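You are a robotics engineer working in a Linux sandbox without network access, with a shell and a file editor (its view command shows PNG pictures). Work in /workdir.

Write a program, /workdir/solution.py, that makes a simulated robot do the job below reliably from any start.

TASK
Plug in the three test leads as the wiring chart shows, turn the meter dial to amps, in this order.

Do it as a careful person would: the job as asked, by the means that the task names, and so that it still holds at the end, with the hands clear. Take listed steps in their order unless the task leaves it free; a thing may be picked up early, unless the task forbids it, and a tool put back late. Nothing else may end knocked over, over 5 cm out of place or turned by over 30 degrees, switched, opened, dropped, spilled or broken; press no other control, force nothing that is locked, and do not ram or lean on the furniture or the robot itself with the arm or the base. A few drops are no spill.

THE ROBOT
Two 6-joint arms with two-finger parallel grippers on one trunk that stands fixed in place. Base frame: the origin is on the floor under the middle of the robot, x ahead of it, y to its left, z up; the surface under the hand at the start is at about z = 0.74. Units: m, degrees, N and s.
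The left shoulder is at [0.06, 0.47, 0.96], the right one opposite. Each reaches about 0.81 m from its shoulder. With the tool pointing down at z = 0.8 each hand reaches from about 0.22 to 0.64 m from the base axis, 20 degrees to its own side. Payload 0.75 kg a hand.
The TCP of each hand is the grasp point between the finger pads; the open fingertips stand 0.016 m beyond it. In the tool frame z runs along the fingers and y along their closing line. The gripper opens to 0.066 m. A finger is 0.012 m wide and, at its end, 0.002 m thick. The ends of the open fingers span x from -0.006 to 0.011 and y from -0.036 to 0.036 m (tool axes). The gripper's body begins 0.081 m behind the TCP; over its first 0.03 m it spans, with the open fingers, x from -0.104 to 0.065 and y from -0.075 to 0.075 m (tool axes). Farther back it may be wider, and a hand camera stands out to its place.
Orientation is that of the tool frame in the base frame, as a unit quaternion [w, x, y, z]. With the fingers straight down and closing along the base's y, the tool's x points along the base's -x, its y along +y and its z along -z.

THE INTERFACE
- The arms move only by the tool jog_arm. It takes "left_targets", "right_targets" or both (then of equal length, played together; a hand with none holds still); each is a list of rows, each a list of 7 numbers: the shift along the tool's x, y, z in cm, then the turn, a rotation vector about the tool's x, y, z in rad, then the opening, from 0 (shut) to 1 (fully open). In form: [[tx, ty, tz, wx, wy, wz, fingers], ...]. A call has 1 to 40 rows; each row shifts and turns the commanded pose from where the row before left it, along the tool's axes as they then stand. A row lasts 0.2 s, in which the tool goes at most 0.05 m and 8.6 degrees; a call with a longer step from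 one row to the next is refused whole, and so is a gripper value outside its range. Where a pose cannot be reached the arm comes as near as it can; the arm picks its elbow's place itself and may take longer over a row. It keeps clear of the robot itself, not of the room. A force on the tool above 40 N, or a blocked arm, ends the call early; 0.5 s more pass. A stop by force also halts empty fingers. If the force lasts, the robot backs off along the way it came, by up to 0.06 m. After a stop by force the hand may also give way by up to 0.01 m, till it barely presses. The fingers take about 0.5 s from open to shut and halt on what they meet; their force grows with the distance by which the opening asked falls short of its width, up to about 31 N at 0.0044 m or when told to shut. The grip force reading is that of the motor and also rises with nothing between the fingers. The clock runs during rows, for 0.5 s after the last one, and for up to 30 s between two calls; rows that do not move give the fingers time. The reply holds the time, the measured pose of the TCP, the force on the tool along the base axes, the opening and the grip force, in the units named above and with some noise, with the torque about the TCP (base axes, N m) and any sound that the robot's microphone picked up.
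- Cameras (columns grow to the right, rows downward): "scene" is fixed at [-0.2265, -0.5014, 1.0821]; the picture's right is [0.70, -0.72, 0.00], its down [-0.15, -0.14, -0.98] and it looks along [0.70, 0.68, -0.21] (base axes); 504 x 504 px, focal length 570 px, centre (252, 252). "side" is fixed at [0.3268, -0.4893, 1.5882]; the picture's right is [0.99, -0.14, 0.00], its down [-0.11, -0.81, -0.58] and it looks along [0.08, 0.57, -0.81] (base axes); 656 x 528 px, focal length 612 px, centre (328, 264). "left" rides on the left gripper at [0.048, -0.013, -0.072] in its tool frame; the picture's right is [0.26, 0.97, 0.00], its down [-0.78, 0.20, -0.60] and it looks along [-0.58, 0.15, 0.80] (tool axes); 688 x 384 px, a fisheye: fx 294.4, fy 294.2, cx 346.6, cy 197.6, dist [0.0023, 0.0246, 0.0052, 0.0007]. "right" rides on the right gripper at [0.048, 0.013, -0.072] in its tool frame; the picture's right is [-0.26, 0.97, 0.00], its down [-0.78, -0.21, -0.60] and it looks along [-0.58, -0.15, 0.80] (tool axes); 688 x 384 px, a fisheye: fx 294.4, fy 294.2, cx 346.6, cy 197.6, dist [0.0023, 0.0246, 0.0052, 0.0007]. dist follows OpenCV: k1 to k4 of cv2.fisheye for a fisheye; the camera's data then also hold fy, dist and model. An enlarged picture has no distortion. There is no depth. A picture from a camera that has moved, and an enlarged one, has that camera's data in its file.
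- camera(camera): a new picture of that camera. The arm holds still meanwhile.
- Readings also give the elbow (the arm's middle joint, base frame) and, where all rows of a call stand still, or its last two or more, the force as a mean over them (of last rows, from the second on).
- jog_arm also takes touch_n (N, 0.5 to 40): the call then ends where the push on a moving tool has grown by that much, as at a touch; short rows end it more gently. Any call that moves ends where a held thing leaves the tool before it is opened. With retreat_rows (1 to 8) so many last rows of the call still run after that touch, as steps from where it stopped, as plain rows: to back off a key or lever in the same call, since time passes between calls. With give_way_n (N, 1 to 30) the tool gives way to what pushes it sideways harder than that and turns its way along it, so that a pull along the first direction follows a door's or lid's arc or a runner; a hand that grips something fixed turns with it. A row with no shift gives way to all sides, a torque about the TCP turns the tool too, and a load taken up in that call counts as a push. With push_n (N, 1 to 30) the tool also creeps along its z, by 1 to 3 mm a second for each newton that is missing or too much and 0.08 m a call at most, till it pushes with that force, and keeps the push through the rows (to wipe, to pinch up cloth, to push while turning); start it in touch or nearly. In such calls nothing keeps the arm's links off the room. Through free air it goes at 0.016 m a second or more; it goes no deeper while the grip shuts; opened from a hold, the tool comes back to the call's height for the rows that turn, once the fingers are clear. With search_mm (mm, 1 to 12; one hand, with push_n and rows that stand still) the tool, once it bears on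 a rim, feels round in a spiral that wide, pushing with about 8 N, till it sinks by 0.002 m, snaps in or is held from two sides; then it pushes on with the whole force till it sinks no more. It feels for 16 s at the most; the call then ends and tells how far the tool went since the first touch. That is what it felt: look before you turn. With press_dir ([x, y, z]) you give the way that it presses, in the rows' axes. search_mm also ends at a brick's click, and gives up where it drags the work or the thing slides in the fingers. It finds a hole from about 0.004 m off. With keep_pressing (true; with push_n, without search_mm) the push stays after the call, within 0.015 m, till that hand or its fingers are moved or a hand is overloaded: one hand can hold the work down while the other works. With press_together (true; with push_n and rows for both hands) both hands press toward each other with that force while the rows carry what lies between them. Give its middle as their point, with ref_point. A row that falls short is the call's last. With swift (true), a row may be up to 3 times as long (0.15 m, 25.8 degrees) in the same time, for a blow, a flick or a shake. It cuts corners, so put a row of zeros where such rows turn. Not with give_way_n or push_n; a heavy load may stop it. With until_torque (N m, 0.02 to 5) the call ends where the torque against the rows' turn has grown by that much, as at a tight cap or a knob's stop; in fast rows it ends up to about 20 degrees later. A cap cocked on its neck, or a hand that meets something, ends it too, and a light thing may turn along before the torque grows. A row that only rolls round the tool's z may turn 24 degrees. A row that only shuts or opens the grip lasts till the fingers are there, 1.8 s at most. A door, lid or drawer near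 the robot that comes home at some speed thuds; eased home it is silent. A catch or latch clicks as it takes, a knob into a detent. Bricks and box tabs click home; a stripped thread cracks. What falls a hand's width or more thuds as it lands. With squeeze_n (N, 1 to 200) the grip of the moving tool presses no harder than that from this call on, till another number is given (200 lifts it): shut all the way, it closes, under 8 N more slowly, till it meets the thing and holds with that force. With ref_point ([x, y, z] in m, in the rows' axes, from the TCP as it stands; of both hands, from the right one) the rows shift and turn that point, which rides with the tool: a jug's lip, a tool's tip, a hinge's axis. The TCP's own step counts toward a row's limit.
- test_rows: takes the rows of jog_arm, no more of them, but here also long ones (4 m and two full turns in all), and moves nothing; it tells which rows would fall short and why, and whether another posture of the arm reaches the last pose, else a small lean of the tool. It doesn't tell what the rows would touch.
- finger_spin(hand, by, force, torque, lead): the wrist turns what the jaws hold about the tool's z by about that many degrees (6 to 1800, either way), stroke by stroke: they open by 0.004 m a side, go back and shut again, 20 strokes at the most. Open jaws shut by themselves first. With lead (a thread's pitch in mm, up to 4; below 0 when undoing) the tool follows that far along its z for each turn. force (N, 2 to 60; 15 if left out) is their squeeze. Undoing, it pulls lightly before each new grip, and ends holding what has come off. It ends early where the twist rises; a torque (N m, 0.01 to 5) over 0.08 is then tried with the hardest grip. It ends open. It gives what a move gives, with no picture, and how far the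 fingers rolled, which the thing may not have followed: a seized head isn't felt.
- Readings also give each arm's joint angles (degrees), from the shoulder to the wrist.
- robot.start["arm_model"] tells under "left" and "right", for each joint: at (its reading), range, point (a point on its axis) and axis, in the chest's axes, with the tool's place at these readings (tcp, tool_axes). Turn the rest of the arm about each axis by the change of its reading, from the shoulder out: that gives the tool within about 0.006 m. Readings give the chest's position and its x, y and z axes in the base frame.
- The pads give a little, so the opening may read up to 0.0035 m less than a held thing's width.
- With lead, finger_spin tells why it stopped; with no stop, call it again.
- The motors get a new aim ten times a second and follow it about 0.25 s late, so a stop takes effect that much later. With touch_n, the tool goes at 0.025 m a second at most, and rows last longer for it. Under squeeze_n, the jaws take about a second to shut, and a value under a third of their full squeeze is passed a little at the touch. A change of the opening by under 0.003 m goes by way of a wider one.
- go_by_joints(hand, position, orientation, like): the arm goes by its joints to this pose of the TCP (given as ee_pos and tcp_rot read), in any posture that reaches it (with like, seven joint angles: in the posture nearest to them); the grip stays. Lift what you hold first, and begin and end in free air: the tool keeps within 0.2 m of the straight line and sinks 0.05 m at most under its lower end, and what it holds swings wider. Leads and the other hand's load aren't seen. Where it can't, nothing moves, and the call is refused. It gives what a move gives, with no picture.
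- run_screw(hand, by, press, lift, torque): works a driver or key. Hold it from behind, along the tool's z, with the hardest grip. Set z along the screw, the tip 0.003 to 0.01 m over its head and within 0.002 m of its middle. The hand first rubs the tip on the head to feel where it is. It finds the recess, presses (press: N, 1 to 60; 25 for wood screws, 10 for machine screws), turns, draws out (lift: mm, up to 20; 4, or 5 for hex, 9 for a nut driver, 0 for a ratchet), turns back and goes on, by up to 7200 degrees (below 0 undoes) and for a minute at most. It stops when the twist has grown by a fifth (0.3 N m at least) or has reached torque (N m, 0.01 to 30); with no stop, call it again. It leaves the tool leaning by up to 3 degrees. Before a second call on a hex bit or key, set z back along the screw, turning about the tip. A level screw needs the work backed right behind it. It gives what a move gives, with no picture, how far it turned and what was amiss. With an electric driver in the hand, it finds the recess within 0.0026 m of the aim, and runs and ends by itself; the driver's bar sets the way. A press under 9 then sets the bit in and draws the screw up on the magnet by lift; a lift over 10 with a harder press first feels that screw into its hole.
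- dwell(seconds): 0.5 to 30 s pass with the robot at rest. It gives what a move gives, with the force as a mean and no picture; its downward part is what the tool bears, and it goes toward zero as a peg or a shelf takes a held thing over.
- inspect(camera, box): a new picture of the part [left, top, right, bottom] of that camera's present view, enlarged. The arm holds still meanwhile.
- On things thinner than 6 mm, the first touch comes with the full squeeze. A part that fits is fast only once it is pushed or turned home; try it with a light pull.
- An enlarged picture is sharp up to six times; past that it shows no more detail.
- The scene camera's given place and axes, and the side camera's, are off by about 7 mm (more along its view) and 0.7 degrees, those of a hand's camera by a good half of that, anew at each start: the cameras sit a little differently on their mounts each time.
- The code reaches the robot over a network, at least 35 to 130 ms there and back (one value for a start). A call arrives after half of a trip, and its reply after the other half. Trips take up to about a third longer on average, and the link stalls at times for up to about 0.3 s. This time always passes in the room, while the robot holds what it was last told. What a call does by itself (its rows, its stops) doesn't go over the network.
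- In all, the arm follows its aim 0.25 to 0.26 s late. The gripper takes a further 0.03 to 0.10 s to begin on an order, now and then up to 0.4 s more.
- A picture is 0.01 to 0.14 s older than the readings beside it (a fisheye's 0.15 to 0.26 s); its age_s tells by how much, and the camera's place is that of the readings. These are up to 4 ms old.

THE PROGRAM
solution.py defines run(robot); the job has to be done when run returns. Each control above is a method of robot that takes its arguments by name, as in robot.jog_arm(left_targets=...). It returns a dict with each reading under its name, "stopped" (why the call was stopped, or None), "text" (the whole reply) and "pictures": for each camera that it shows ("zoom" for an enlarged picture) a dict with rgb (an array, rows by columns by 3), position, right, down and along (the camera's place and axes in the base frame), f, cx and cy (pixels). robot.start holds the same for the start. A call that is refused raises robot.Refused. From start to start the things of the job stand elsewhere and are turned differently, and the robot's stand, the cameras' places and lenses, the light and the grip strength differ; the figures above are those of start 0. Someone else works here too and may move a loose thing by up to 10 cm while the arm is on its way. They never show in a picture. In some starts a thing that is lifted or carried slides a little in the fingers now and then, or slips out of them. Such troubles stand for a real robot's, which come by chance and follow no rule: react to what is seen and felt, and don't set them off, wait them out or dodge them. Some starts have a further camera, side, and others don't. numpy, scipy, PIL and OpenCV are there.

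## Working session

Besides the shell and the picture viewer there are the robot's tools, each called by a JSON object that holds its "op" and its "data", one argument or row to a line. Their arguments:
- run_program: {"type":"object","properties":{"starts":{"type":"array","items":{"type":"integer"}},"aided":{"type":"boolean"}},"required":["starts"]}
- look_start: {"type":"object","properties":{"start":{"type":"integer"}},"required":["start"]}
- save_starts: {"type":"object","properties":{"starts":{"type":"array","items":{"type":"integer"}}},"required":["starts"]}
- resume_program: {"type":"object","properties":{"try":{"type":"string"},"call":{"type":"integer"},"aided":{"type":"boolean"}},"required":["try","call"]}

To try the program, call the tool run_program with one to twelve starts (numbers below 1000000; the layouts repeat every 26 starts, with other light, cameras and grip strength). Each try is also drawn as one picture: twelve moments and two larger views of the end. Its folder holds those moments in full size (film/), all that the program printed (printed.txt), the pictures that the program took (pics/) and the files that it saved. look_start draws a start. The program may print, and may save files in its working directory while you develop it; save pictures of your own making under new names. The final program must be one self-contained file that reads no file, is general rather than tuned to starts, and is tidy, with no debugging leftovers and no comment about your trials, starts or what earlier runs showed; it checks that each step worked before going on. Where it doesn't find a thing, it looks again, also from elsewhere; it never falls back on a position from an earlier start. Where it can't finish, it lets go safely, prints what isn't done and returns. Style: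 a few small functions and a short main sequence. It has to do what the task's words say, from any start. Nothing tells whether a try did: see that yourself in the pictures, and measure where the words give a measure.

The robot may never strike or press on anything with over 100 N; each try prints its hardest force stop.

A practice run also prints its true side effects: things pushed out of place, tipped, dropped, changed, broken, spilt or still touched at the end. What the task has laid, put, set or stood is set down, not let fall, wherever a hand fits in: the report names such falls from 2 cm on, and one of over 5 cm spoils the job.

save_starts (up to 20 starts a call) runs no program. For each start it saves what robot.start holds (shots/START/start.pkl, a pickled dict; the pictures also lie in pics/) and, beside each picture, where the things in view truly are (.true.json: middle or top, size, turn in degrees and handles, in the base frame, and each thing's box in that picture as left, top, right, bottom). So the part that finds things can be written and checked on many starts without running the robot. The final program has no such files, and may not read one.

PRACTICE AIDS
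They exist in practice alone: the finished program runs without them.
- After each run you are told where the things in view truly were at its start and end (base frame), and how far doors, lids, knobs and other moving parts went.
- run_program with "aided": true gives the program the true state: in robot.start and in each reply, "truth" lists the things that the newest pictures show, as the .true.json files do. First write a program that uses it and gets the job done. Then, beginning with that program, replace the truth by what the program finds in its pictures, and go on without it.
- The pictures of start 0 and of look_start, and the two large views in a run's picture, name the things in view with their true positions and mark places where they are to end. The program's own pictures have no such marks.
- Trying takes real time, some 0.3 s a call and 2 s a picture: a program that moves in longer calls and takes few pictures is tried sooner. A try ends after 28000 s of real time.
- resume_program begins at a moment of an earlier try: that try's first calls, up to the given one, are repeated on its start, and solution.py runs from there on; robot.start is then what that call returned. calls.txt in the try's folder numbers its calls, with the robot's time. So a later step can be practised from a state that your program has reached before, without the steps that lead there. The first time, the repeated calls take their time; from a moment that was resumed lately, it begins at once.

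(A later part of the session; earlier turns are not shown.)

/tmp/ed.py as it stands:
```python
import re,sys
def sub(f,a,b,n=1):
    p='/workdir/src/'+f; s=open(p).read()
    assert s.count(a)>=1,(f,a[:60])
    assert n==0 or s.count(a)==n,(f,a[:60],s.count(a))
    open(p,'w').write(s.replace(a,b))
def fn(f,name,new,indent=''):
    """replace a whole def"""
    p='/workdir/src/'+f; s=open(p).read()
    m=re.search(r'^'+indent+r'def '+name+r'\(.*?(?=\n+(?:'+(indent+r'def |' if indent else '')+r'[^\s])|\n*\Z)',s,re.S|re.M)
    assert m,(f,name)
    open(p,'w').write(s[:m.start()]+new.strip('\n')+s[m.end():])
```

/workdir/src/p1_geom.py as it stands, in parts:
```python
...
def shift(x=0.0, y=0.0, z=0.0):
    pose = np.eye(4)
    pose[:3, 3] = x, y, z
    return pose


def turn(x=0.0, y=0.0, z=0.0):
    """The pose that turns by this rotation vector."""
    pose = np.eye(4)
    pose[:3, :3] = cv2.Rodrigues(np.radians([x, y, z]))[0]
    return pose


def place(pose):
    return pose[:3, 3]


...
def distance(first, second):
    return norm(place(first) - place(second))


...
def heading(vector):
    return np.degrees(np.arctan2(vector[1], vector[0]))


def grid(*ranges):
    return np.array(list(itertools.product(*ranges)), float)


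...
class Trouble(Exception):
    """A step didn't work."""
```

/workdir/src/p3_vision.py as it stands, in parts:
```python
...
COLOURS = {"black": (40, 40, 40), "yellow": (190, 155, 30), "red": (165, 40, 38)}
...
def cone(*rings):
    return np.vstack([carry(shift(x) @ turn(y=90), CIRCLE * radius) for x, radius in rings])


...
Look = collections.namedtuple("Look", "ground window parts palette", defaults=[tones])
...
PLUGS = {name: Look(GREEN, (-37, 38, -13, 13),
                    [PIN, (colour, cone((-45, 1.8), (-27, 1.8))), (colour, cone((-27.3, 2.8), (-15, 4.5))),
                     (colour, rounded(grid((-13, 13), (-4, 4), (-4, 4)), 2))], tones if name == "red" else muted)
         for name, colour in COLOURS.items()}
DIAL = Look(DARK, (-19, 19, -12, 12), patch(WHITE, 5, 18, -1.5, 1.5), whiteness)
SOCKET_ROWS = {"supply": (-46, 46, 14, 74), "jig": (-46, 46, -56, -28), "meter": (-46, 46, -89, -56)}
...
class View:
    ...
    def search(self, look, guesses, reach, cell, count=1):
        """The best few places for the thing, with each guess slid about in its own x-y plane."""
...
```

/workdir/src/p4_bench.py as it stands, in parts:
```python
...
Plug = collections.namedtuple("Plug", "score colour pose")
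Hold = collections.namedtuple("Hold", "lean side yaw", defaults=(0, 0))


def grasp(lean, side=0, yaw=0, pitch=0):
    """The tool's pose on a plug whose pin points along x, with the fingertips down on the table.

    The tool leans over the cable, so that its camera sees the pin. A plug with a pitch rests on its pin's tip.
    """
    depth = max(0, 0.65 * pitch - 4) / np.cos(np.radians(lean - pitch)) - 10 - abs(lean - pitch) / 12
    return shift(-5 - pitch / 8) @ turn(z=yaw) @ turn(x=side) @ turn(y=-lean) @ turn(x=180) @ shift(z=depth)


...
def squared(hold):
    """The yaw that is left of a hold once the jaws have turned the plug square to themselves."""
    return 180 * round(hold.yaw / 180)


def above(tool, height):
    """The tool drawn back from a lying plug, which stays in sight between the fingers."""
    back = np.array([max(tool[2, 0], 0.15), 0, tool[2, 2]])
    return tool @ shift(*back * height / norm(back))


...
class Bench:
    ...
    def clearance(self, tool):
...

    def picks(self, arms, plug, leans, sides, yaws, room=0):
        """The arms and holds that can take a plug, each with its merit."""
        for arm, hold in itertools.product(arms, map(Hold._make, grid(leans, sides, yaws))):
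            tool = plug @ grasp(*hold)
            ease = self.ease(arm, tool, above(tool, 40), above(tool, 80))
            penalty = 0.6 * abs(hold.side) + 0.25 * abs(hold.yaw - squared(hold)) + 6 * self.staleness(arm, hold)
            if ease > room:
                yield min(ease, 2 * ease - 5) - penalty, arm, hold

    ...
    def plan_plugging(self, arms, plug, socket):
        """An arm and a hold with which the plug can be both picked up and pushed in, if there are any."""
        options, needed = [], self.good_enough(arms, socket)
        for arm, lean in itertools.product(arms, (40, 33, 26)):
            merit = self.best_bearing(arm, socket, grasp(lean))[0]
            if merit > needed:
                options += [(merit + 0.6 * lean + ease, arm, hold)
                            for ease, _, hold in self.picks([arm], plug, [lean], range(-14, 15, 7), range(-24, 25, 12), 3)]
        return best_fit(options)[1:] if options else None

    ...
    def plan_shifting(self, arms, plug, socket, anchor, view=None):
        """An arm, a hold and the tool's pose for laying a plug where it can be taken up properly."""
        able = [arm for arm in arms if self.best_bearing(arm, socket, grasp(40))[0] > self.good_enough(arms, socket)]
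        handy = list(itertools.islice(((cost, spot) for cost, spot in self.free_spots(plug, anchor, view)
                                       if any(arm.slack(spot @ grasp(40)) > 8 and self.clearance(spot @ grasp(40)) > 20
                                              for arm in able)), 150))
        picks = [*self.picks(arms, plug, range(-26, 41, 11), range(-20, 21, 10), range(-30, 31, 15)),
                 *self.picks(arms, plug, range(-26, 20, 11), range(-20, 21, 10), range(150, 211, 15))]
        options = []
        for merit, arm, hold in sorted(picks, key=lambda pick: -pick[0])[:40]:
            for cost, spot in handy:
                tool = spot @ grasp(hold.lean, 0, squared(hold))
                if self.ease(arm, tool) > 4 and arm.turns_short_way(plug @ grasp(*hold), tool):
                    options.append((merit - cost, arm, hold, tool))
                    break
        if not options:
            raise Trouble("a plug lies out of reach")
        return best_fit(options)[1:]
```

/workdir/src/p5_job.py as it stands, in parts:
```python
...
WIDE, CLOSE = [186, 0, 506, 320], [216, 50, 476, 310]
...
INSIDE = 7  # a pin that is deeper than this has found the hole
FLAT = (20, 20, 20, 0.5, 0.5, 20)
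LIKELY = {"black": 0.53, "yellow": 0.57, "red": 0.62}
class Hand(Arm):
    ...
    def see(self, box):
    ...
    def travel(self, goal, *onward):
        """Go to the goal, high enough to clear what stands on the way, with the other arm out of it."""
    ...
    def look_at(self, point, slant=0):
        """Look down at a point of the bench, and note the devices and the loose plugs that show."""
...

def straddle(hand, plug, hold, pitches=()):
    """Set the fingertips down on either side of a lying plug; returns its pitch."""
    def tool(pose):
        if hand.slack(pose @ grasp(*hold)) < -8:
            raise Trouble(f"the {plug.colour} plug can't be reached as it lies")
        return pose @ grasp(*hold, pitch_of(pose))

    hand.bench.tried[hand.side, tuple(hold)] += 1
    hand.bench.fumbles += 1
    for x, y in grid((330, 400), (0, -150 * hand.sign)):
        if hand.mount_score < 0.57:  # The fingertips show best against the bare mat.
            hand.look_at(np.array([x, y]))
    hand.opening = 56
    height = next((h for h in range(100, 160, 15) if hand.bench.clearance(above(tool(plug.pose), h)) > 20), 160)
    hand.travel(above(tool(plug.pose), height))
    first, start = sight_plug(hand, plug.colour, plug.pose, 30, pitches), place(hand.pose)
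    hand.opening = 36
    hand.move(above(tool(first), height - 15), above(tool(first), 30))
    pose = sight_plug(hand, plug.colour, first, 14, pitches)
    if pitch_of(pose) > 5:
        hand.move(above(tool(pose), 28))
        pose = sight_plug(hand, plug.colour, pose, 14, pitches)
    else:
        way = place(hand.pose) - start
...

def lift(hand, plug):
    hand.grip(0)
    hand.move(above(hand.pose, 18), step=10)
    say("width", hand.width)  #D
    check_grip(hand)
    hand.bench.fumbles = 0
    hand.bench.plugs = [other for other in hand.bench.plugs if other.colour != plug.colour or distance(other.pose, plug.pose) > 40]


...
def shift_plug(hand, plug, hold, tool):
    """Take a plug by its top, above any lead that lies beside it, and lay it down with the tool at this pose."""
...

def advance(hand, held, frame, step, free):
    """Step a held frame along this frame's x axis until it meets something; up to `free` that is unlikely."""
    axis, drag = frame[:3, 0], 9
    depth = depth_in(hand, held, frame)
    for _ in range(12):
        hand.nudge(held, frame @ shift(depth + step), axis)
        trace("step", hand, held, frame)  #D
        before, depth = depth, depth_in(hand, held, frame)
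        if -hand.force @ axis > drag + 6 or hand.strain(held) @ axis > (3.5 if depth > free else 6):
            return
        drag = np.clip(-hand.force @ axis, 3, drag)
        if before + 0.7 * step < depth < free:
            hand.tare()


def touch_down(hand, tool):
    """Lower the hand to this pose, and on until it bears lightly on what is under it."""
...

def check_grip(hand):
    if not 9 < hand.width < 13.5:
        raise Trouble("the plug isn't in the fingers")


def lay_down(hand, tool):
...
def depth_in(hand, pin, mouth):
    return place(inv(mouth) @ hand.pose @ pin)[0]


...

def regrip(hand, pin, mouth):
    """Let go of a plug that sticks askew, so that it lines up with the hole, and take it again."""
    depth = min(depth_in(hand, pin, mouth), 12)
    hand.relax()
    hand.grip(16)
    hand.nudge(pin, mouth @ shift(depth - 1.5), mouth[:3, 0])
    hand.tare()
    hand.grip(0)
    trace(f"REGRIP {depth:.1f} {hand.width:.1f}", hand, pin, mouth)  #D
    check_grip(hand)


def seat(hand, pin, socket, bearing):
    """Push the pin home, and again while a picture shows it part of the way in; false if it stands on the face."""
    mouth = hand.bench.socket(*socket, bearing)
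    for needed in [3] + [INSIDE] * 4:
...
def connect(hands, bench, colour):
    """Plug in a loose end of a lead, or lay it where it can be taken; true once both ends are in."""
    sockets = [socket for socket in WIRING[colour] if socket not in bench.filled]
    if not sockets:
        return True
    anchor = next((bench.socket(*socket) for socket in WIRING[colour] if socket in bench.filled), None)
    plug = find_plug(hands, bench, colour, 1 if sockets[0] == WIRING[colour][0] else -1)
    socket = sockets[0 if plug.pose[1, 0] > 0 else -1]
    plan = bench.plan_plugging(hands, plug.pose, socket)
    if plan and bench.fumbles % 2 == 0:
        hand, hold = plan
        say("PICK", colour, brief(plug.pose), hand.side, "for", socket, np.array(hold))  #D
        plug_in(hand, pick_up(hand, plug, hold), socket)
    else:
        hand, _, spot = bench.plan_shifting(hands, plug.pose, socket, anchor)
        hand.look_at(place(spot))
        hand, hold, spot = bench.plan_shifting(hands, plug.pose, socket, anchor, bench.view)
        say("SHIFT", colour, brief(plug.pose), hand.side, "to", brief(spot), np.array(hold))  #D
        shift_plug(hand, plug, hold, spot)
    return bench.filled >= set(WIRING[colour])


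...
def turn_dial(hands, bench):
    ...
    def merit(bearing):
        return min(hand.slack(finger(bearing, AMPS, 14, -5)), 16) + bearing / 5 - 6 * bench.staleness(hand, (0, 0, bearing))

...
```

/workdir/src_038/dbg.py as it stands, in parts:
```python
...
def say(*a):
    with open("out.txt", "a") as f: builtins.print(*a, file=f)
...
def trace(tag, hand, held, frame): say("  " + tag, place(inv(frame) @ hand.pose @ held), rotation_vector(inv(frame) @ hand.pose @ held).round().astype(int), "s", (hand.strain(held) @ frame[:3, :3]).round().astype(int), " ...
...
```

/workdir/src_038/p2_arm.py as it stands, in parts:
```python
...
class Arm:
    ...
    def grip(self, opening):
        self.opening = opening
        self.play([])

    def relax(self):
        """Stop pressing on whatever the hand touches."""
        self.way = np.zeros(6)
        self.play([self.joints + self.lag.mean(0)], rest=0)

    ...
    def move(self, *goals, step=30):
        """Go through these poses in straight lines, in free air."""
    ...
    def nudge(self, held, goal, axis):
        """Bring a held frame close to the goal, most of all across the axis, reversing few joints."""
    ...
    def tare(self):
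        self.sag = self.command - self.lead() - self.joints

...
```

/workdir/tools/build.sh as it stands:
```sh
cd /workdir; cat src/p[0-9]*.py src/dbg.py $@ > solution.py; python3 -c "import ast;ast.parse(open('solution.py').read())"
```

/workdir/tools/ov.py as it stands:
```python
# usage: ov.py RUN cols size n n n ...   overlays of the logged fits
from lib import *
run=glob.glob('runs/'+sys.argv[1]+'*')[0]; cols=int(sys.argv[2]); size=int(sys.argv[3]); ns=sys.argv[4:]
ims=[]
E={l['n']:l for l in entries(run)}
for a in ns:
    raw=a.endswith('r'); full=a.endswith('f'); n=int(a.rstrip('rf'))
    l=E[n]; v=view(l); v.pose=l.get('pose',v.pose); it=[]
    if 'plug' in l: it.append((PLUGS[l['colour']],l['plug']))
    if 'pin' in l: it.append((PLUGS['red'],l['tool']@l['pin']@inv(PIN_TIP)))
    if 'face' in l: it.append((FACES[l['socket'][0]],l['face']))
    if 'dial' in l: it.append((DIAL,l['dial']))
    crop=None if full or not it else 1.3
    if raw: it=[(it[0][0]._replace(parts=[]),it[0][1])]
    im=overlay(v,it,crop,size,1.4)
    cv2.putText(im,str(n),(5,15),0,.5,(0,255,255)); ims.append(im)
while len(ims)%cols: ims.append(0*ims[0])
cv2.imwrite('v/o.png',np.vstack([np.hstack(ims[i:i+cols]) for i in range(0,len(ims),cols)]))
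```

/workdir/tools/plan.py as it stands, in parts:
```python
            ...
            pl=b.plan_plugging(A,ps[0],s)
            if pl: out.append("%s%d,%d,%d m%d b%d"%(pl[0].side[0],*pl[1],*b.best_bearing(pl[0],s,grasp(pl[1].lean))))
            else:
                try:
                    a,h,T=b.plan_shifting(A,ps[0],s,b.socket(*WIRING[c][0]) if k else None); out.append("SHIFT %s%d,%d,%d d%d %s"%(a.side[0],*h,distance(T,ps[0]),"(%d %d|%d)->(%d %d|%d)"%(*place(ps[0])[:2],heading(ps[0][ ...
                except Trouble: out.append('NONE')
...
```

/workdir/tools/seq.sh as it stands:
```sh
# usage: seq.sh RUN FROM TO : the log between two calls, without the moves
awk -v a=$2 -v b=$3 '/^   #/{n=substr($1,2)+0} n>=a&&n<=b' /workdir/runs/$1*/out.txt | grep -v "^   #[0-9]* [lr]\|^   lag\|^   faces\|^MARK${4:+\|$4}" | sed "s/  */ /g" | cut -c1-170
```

```bash
cd /workdir && grep "^LOOK\|pic$\|^PICK\|^SHIFT" runs/040_start102/out.txt | sed 's/{.*}//; s/  */ /g' | tr '\n' ' ' | sed 's/ pic//g; s/LOOK/\nLOOK/g' | cut -c1-250 | head -24
```

```text
 #3 
LOOK left [540. 190.] ['yellow 0.27 (402 133 742|101)', 'black 0.18 (446 219 741|86)']  #5 
LOOK left [540. 20.] []  #7 
LOOK left [446. 218.6] ['red 0.29 (351 258 748|83)', 'yellow 0.27 (403 131 748|102)', 'black 0.18 (447 217 740|87)', 'black -0.07 (607 316 752|-178)'] PICK black (447 217 740|87) left for ('supply', '-') [ 40. -14. -24.]  #9  #11  #23  #26  #29  #41 
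LOOK right [ 370. -190.] ['red 0.26 (316 -264 747|-89)', 'yellow 0.18 (505 -235 749|-68)', 'black 0.16 (445 -169 740|-78)'] PICK black (445 -169 740|-78) right for ('jig', '-') [40. 0. 24.]  #82  #84  #97  #100  #103  #114  #134 
LOOK left [403. 131.] ['red 0.29 (355 257 743|83)', 'yellow 0.10 (418 120 746|133)']  #136 
LOOK left [364.9 95.5] ['red 0.29 (358 257 745|83)', 'yellow 0.09 (420 120 750|132)'] SHIFT yellow (418 120 746|133) left to (390 70 756|88) [-4. 0. 15.]  #138  #140  #164 
LOOK left [391.4 75. ] ['red 0.29 (358 257 742|83)', 'yellow 0.19 (379 110 758|147)']  #166 
LOOK left [340.9 70.6] ['red 0.29 (360 257 743|83)', 'yellow 0.19 (381 109 758|148)'] SHIFT yellow (379 110 758|147) left to (291 121 756|102) [-4. 0. 0.]  #168  #170  #191 
LOOK left [289.5 124.1] ['red 0.28 (341 261 741|83)', 'yellow 0.23 (278 135 754|146)'] PICK yellow (278 135 754|146) right for ('jig', '+') [ 40. -7. -24.]  #194  #196  #198  #210  #213  #216  #229  #246  #258 
LOOK right [ 504.9 -234.6] []  #260 
LOOK right [ 370. -190.] ['red 0.26 (316 -264 747|-90)', 'yellow -0.06 (499 -123 764|-71)']  #262 
LOOK right [370. -60.] ['red 0.25 (325 -260 748|-90)']  #264 
LOOK right [ 370. -320.] ['red 0.27 (307 -268 746|-90)']  #267 
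LOOK left [370. 60.] ['red 0.29 (344 261 746|83)']  #269 
LOOK left [370. 190.] ['red 0.28 (351 257 746|83)']  #271 
LOOK left [370. 320.] ['red 0.26 (349 254 745|83)']  #274 
LOOK right [ 490. -200.] ['yellow 0.03 (500 -131 755|-72)']  #276 
LOOK right [ 412.7 -180.2] ['red 0.28 (313 -268 745|-90)', 'yellow 0.01 (501 -127 758|-72)'] SHIFT yellow (500 -131 755|-72) right to (411 -171 756|-72) [40. 0. 30.]  #278  #280  #288 
LOOK left [491.3 184.6] []  #290 
LOOK left [575.5 9.8] ['yellow 0.04 (501 -123 754|-78)']  #293 
LOOK right [ 504.9 -234.6] []  #295 
LOOK right [ 500.6 -123. ] ['yellow 0.05 (506 -128 758|-73)']  #297 
LOOK right [ 411.1 -173.8] ['red 0.28 (313 -269 745|-90)', 'yellow 0.02 (500 -127 758|-72)']  #304 
```

```bash
cd /workdir && python3 tools/ov.py 040_start102 5 380 5f 82f 134f 164f 191f 258f 274f 278f 280f 295f
```

```text
(no output)
```

View /workdir/v/o.png

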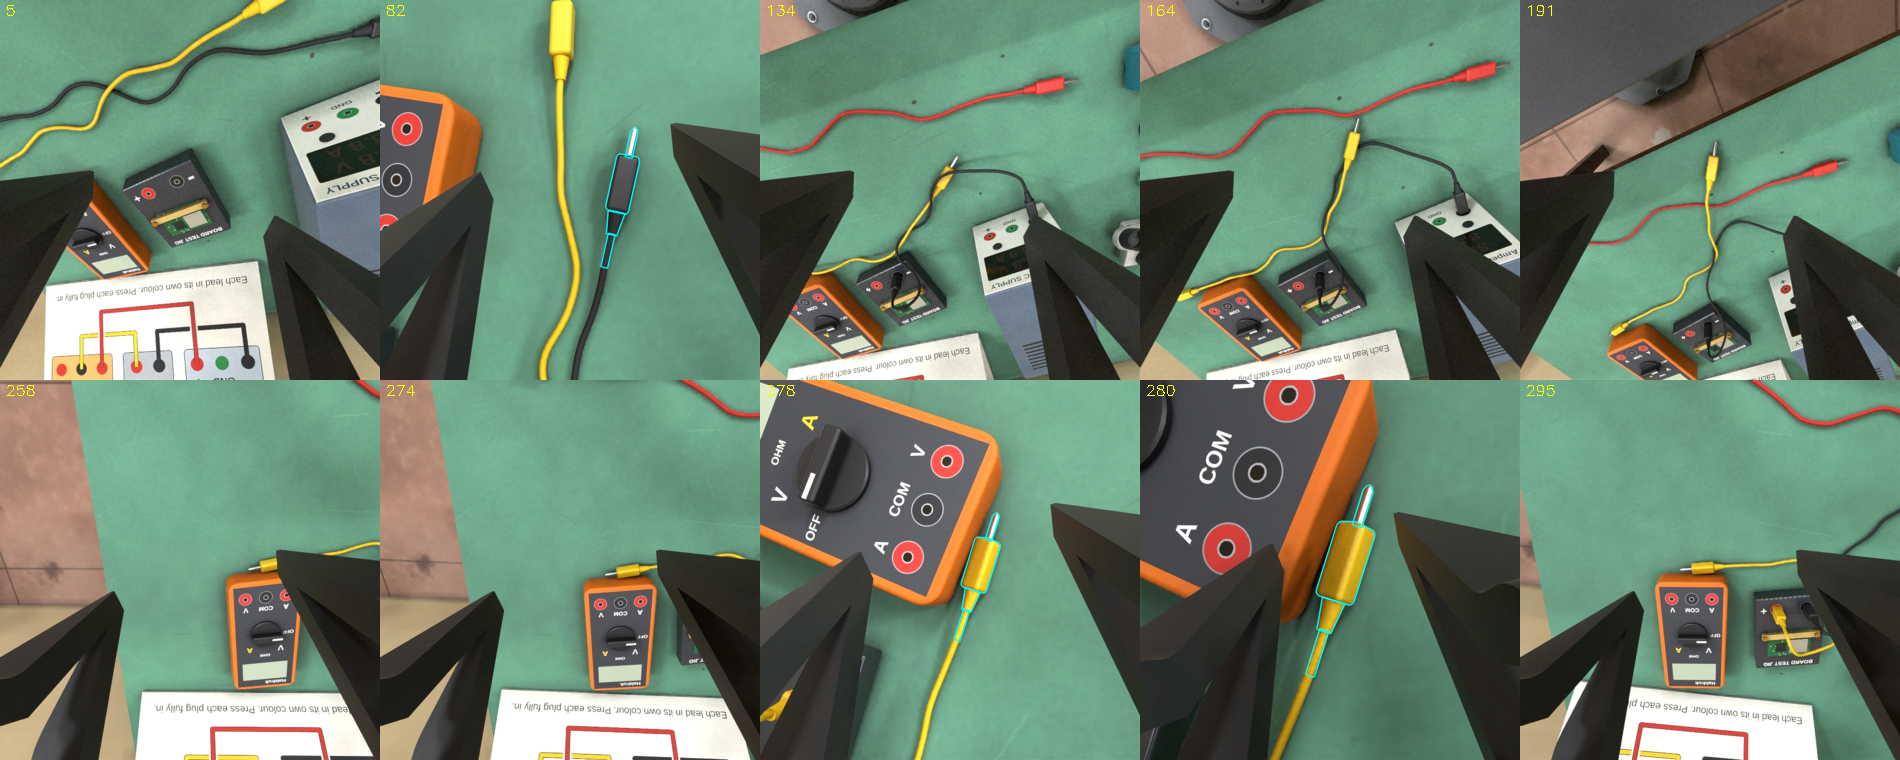

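```bash
cd /workdir && cat > /tmp/e4.py <<'EOF'
from ed import *
V='p3_vision.py'; J='p5_job.py'; B='p4_bench.py'
fn(J,'regrip','''
def regrip(hand, pin, mouth):
    """Let go of a plug that sticks askew, so that it lines up with the hole, and take it again; returns its pin."""
    depth = min(depth_in(hand, pin, mouth), 12)
    hand.relax()
    hand.grip(16)
    for _ in range(3):
        if distance(hand.pose @ pin, mouth @ shift(depth - 0.5)) > 2:
            hand.nudge(pin, mouth @ shift(depth - 0.5), np.zeros(3))
    hand.tare()
    hand.grip(0)
    trace(f"REGRIP {depth:.1f} {hand.width:.1f}", hand, pin, mouth)  #D
    check_grip(hand)
    return pin @ shift(depth - depth_in(hand, pin, mouth))
''')
sub(J,'            regrip(hand, pin, mouth)','            pin = regrip(hand, pin, mouth)')
sub(V,'DIAL = Look(','''LEADS = {name: look._replace(window=(-20, 20, -9, 9), parts=[(COLOURS[name], cone((-30, 1.8), (30, 1.8)))])
         for name, look in PLUGS.items()}
DIAL = Look(''')
sub(B,'"lean side yaw", defaults=(0, 0))','"lean side yaw back")')
sub(B,'def grasp(lean, side=0, yaw=0, pitch=0):','def grasp(lean, side=0, yaw=0, back=0, pitch=0):')
sub(B,'shift(-5 - pitch / 8) @','shift(-5 - back - pitch / 8) @')
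sub(B,'def picks(self, arms, plug, leans, sides, yaws, room=0):','def picks(self, arms, plug, leans, sides, yaws, backs=(0,), room=0):')
sub(B,'grid(leans, sides, yaws)','grid(leans, sides, yaws, backs)')
sub(B,'range(-24, 25, 12), 3)]','range(-24, 25, 12), room=3)]')
sub(B,'''abs(hold.yaw - squared(hold)) + 6 * self''','''abs(hold.yaw - squared(hold)) + 2.4 * hold.back ** 0.5 + 6 * self''')
sub(B,'''range(150, 211, 15))]''','''range(150, 211, 15)),
                 *self.picks(arms, plug, range(-15, 30, 11), (-10, 0, 10), range(-40, 41, 20), backs=(45, 70, 95))]''')
sub(B,'grasp(hold.lean, 0, squared(hold))','grasp(hold.lean, 0, squared(hold), hold.back)')
sub(J,'(0, 0, bearing)','(0, 0, bearing, 0)',2)
sub(J,'''    hand.bench.tried[hand.side, tuple(hold)] += 1
    hand.bench.fumbles += 1
    for x, y in grid((330, 400), (0, -150 * hand.sign)):
        if hand.mount_score < 0.57:  # The fingertips show best against the bare mat.
            hand.look_at(np.array([x, y]))
    hand.opening = 56
    height = next((h for h in range(100, 160, 15) if hand.bench.clearance(above(tool(plug.pose), h)) > 20), 160)
    hand.travel(above(tool(plug.pose), height))
''','''    height = hover(hand, hold, tool(plug.pose))
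''')
sub(J,'def straddle(','''def hover(hand, hold, tool):
    """Begin a try with this hold: bring the open hand over the tool's pose; returns its height there."""
    hand.bench.tried[hand.side, tuple(hold)] += 1
    hand.bench.fumbles += 1
    for x, y in grid((330, 400), (0, -150 * hand.sign)):
        if hand.mount_score < 0.57:  # The fingertips show best against the bare mat.
            hand.look_at(np.array([x, y]))
    hand.opening = 56
    height = next((h for h in range(100, 160, 15) if hand.bench.clearance(above(tool, h)) > 20), 160)
    hand.travel(above(tool, height))
    return height


def straddle(''')
sub(J,'''    hand.move(above(hand.pose, 18), step=10)
    say("width", hand.width)  #D
    check_grip(hand)
''','''    hand.move(above(hand.pose, 18), step=10)
    say("width", hand.width)  #D
    check_grip(hand, widths)
''')
sub(J,'def lift(hand, plug):','def lift(hand, plug, widths=PLUG_WIDTHS):')
sub(J,'''def check_grip(hand):
    if not 9 < hand.width < 13.5:
        raise Trouble("the plug isn't in the fingers")''','''def check_grip(hand, widths=PLUG_WIDTHS):
    if not widths[0] < hand.width < widths[1]:
        raise Trouble("the fingers don't hold what they should")''')
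sub(J,'FLAT = (20','PLUG_WIDTHS, LEAD_WIDTHS = (9, 13.5), (0.5, 5)  # as the shut fingers read them\nFLAT = (20')
sub(J,'def advance(','''def tow_plug(hand, plug, hold, tool):
    """Pinch the lead behind a plug that lies too close to something, and lay it down with the tool at this pose."""
    height = hover(hand, hold, plug.pose @ grasp(*hold))
    guess = plug.pose @ shift(-5 - hold.back, 0, -4)
    lead = hand.see(CLOSE).search(LEADS[plug.colour], [guess @ turn(z=yaw) for yaw in range(-32, 33, 8)], hold.back / 4, 1)[0]
    pinch = plug.pose @ shift(y=-place(inv(lead) @ guess)[1]) @ grasp(*hold)
    say("lead", place(inv(guess) @ lead), heading((inv(guess) @ lead)[:, 0]))  #D
    hand.opening = 24
    hand.move(above(pinch, height - 15), above(pinch, 22), step=15)
    touch_down(hand, pinch)
    hand.load = plug, hand.pose
    lift(hand, plug, LEAD_WIDTHS)
    lay_down(hand, tool)


def advance(''')
sub(J,'        shift_plug(hand, plug, hold, spot)','        (tow_plug if hold.back else shift_plug)(hand, plug, hold, spot)')
EOF
cd /tmp && python3 e4.py; cd /workdir; sed -i 's/%s%d,%d,%d /%s%d,%d,%d,%d /g; s/grasp(h.lean,0,squared(h))/grasp(h.lean,0,squared(h),h.back)/' tools/plan.py; sed -i 's/\^REGRIP/^  REGRIP/' tools/short.sh; python3 tools/plan.py 2>&1 | grep -o "^[0-9]* \|SHIFT [^ ]*\|NONE\|Err.*" | tr '\n' ' '; grep MARK runs/040_start102/out.txt | tr '\n' ' '; sh tools/resume.sh 040_start102 256
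```

```text
0  SHIFT r-15,0,0,0 1  2  SHIFT l29,0,0,0 3  4  5  6  7  SHIFT r-26,0,-15,0 8  9  SHIFT l40,0,0,0 10  11  SHIFT l-26,-10,0,0 SHIFT l7,0,0,0 12  13  14  SHIFT l-26,0,0,0 15  16  17  SHIFT l-15,0,15,0 18  19  20  SHIFT l-26,0,0,0 21  22  23  SHIFT l-26,0,180,0 24  25  SHIFT l-15,-10,-15,0 SHIFT l7,0,0,0 MARK 5 t 11.1 MARK 24 t 42.9 MARK 76 t 88.6 MARK 98 t 124.8 MARK 131 t 158.1 MARK 162 t 206.7 MARK 189 t 246.7 MARK 211 t 279.8 MARK 256 t 321.2 MARK 290 t 421.1 MARK 306 t 470.6 MARK 323 t 522.6 MARK 338 t 563.8 MARK 354 t 611.9 
```

{"op": "resume_program", "data": {
  "try": "040_start102",
  "call": 256
}}

```text
start 102: the program ran to its end; ended at 644 s after 207 calls; force stops 0; side effects: none; picture: runs/041_start102/film.png
truly, at the start (base frame, m): red test lead middle [0.326, -0.006, 0.743]; red banana plug middle [0.348, 0.254, 0.746], turned -89.0 degrees; red banana plug middle [0.304, -0.268, 0.746], turned -111.0 degrees; yellow test lead middle [0.448, -0.062, 0.744]; yellow banana plug middle [0.403, 0.129, 0.746], turned -164.0 degrees; yellow banana plug middle [0.495, -0.254, 0.746], turned -29.0 degrees; black test lead middle [0.438, -0.001, 0.743]; black banana plug middle [0.443, 0.216, 0.746], turned -76.0 degrees; black banana plug middle [0.434, -0.218, 0.746], turned -111.0 degrees; meter dial middle [0.596, -0.139, 0.782], turned to 0.0 degrees (shut 0.0, open 135.0); bench supply middle [0.58, 0.195, 0.81], turned -80.0 degrees; teal microscope camera middle [0.353, 0.348, 0.759], turned -84.0 degrees; test jig middle [0.582, 0.0, 0.759], turned -76.0 degrees; rubber eye cup middle [0.422, 0.372, 0.747], turned -90.0 degrees; eyepiece middle [0.488, 0.372, 0.764], turned -90.0 degrees; orange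 multimeter middle [0.608, -0.137, 0.758], turned -82.0 degrees
truly, at the end (base frame, m): red test lead middle [0.475, 0.015, 0.78]; red banana plug middle [0.483, 0.154, 0.782], turned 97.0 degrees; red banana plug middle [0.537, -0.12, 0.789], turned 157.0 degrees; yellow test lead middle [0.542, -0.047, 0.803]; yellow banana plug middle [0.544, -0.031, 0.781], turned -174.0 degrees; yellow banana plug middle [0.541, -0.146, 0.789], turned 169.0 degrees; black test lead middle [0.455, 0.089, 0.771]; black banana plug middle [0.474, 0.214, 0.782], turned 95.0 degrees; black banana plug middle [0.535, 0.008, 0.782], turned -165.0 degrees; meter dial middle [0.596, -0.139, 0.782], turned to 134.6 degrees (shut 0.0, open 135.0); teal microscope camera middle [0.353, 0.348, 0.759], turned -84.0 degrees; red column knob middle [0.353, 0.417, 0.748], turned -90.0 degrees; short spacer middle [0.353, 0.486, 0.751], turned -97.0 degrees; long spacer middle [0.353, 0.556, 0.76], turned -85.0 degrees; rubber eye cup middle [0.422, 0.372, 0.747], turned -90.0 degrees; rubber eye cup middle [0.422, 0.442, 0.747], turned -90.0 degrees
truly, parts that move: meter dial turns from 0 (shut) to 135 (open) degrees: 0 at the start, 0 to 135 on the way, 134.6 at the end
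All three leads are plugged in, and the dial points at amps.
```

```bash
cd /workdir && sh tools/seq.sh 041 274 310 "hole" | sed 's/{.*}//' | cut -c1-130; python3 tools/ov.py 041 4 420 $(sh tools/seq.sh 041 275 310 | grep pic | sed 's/ #//; s/ pic/f/' | head -4)
```

```text
 step [-13.4 0.6 -0.3] [0 0 0] s [-1 -1 0] F [ 3 15 19]
 step [-9.6 0.1 0.6] [0 0 0] s [ 0 0 -1] F [ 2 16 19]
 step [-8.1 0.7 1.4] [ 0 -1 0] s [ 2 -1 -1] F [3 4 5]
 step [-3.1 -0.6 0.7] [ 0 0 -1] s [ 1 0 -2] F [3 7 8]
 step [-0.5 -0.7 0.5] [ 0 0 -1] s [ 2 1 -3] F [4 4 5]
 step [ 3.8 -0.6 -0.1] [ 0 0 -1] s [ 2 1 -3] F [4 8 8]
 step [ 6.6 -0.3 0.3] [ 0 0 -1] s [ 3 1 -3] F [4 6 6]
 step [ 8.4 -0.5 0. ] [ 0 0 -1] s [ 5 2 -3] F [ 8 14 16]
 down [ 8.4 -0.5 0.2] [ 0 0 -1] s [ 3 -1 -1] F [7 3 4]
width 2.7
 step [-16.4 -0.7 -0.5] [-1 0 0] s [-2 1 0] F [ 3 11 9]
 step [-12.7 -0.3 -1.2] [0 0 0] s [0 0 1] F [4 9 9]
 step [-10.4 0.4 0.2] [0 0 0] s [1 0 0] F [ 5 9 10]
 step [-7.9 0.5 -0.2] [0 0 0] s [ 3 -1 0] F [5 9 8]
 step [-4.4 1. 0.2] [0 0 0] s [ 3 -2 0] F [4 6 6]
 step [-1. 0.9 0. ] [0 0 0] s [ 4 -2 -1] F [5 8 8]
 down [-0.7 1.6 0.8] [ 0 0 -1] s [ 2 -2 -2] F [ 3 11 10]
 #297 pic
LOOK right [ 504.9 -234.6]  ['yellow 0.29 (420 -188 748|-71)']
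PICK yellow (420 -188 748|-71) right for ('meter', 'COM') [40. 0. 0. 0.]
 #299 pic
sight yellow 0.76 (422 -182 745|-70) [-4.5 3.8 -2.4] [0.1 0.2 0.4]
 #301 pic
sight yellow 0.77 (423 -181 744|-70) [-0.6 1.9 -1.2] [ 0. -0.1 0.2]
tilt [ 0.9 -1.3 -0.1]
 step [-14.5 1.3 0.8] [0 0 0] s [ 2 -1 -1] F [4 5 3]
 step [-11.2 -0.2 0.1] [0 0 0] s [ 2 -1 -1] F [4 5 4]
 step [-6.1 -2. -0.9] [ 0 1 -1] s [-1 2 1] F [ 5 14 11]
 step [-2.5 -0.5 0.4] [ 0 1 -1] s [0 0 0] F [ 6 15 11]
 step [-1. -0.1 0.6] [ 1 0 -1] s [ 2 1 -1] F [ 9 15 13]
 step [-0.9 -0.1 0.8] [ 1 0 -1] s [ 6 1 -2] F [12 13 11]
 down [-1. -0.1 0.7] [ 2 1 -1] s [ 2 -1 -1] F [ 8 15 14]
```

View /workdir/v/o.png

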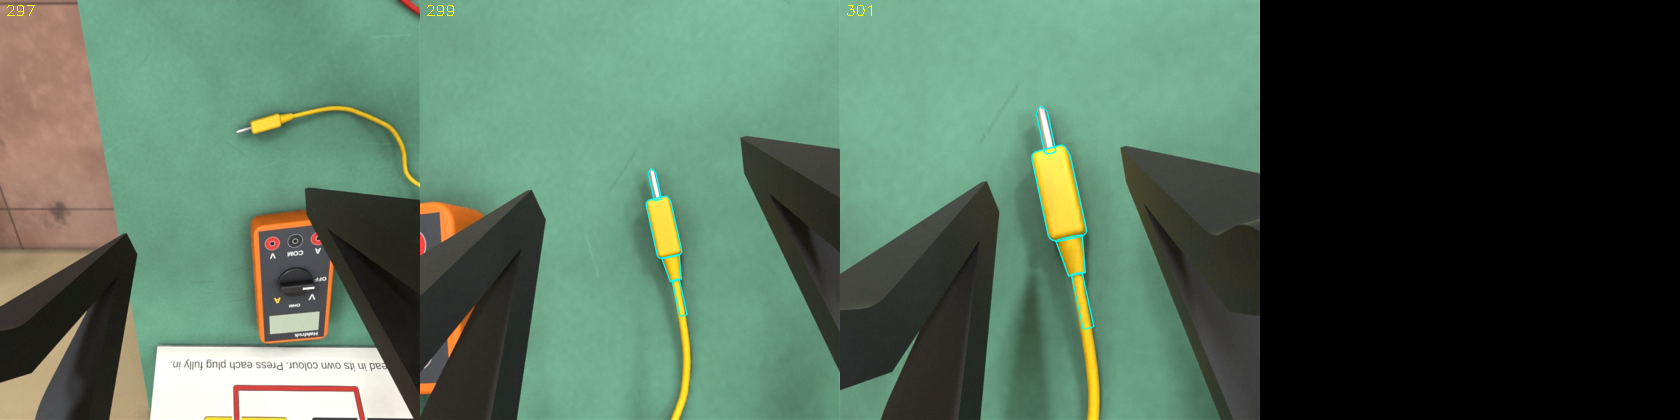

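```bash
cd /workdir && sh tools/build.sh && cp -r src src_042
```

```text
(no output)
```

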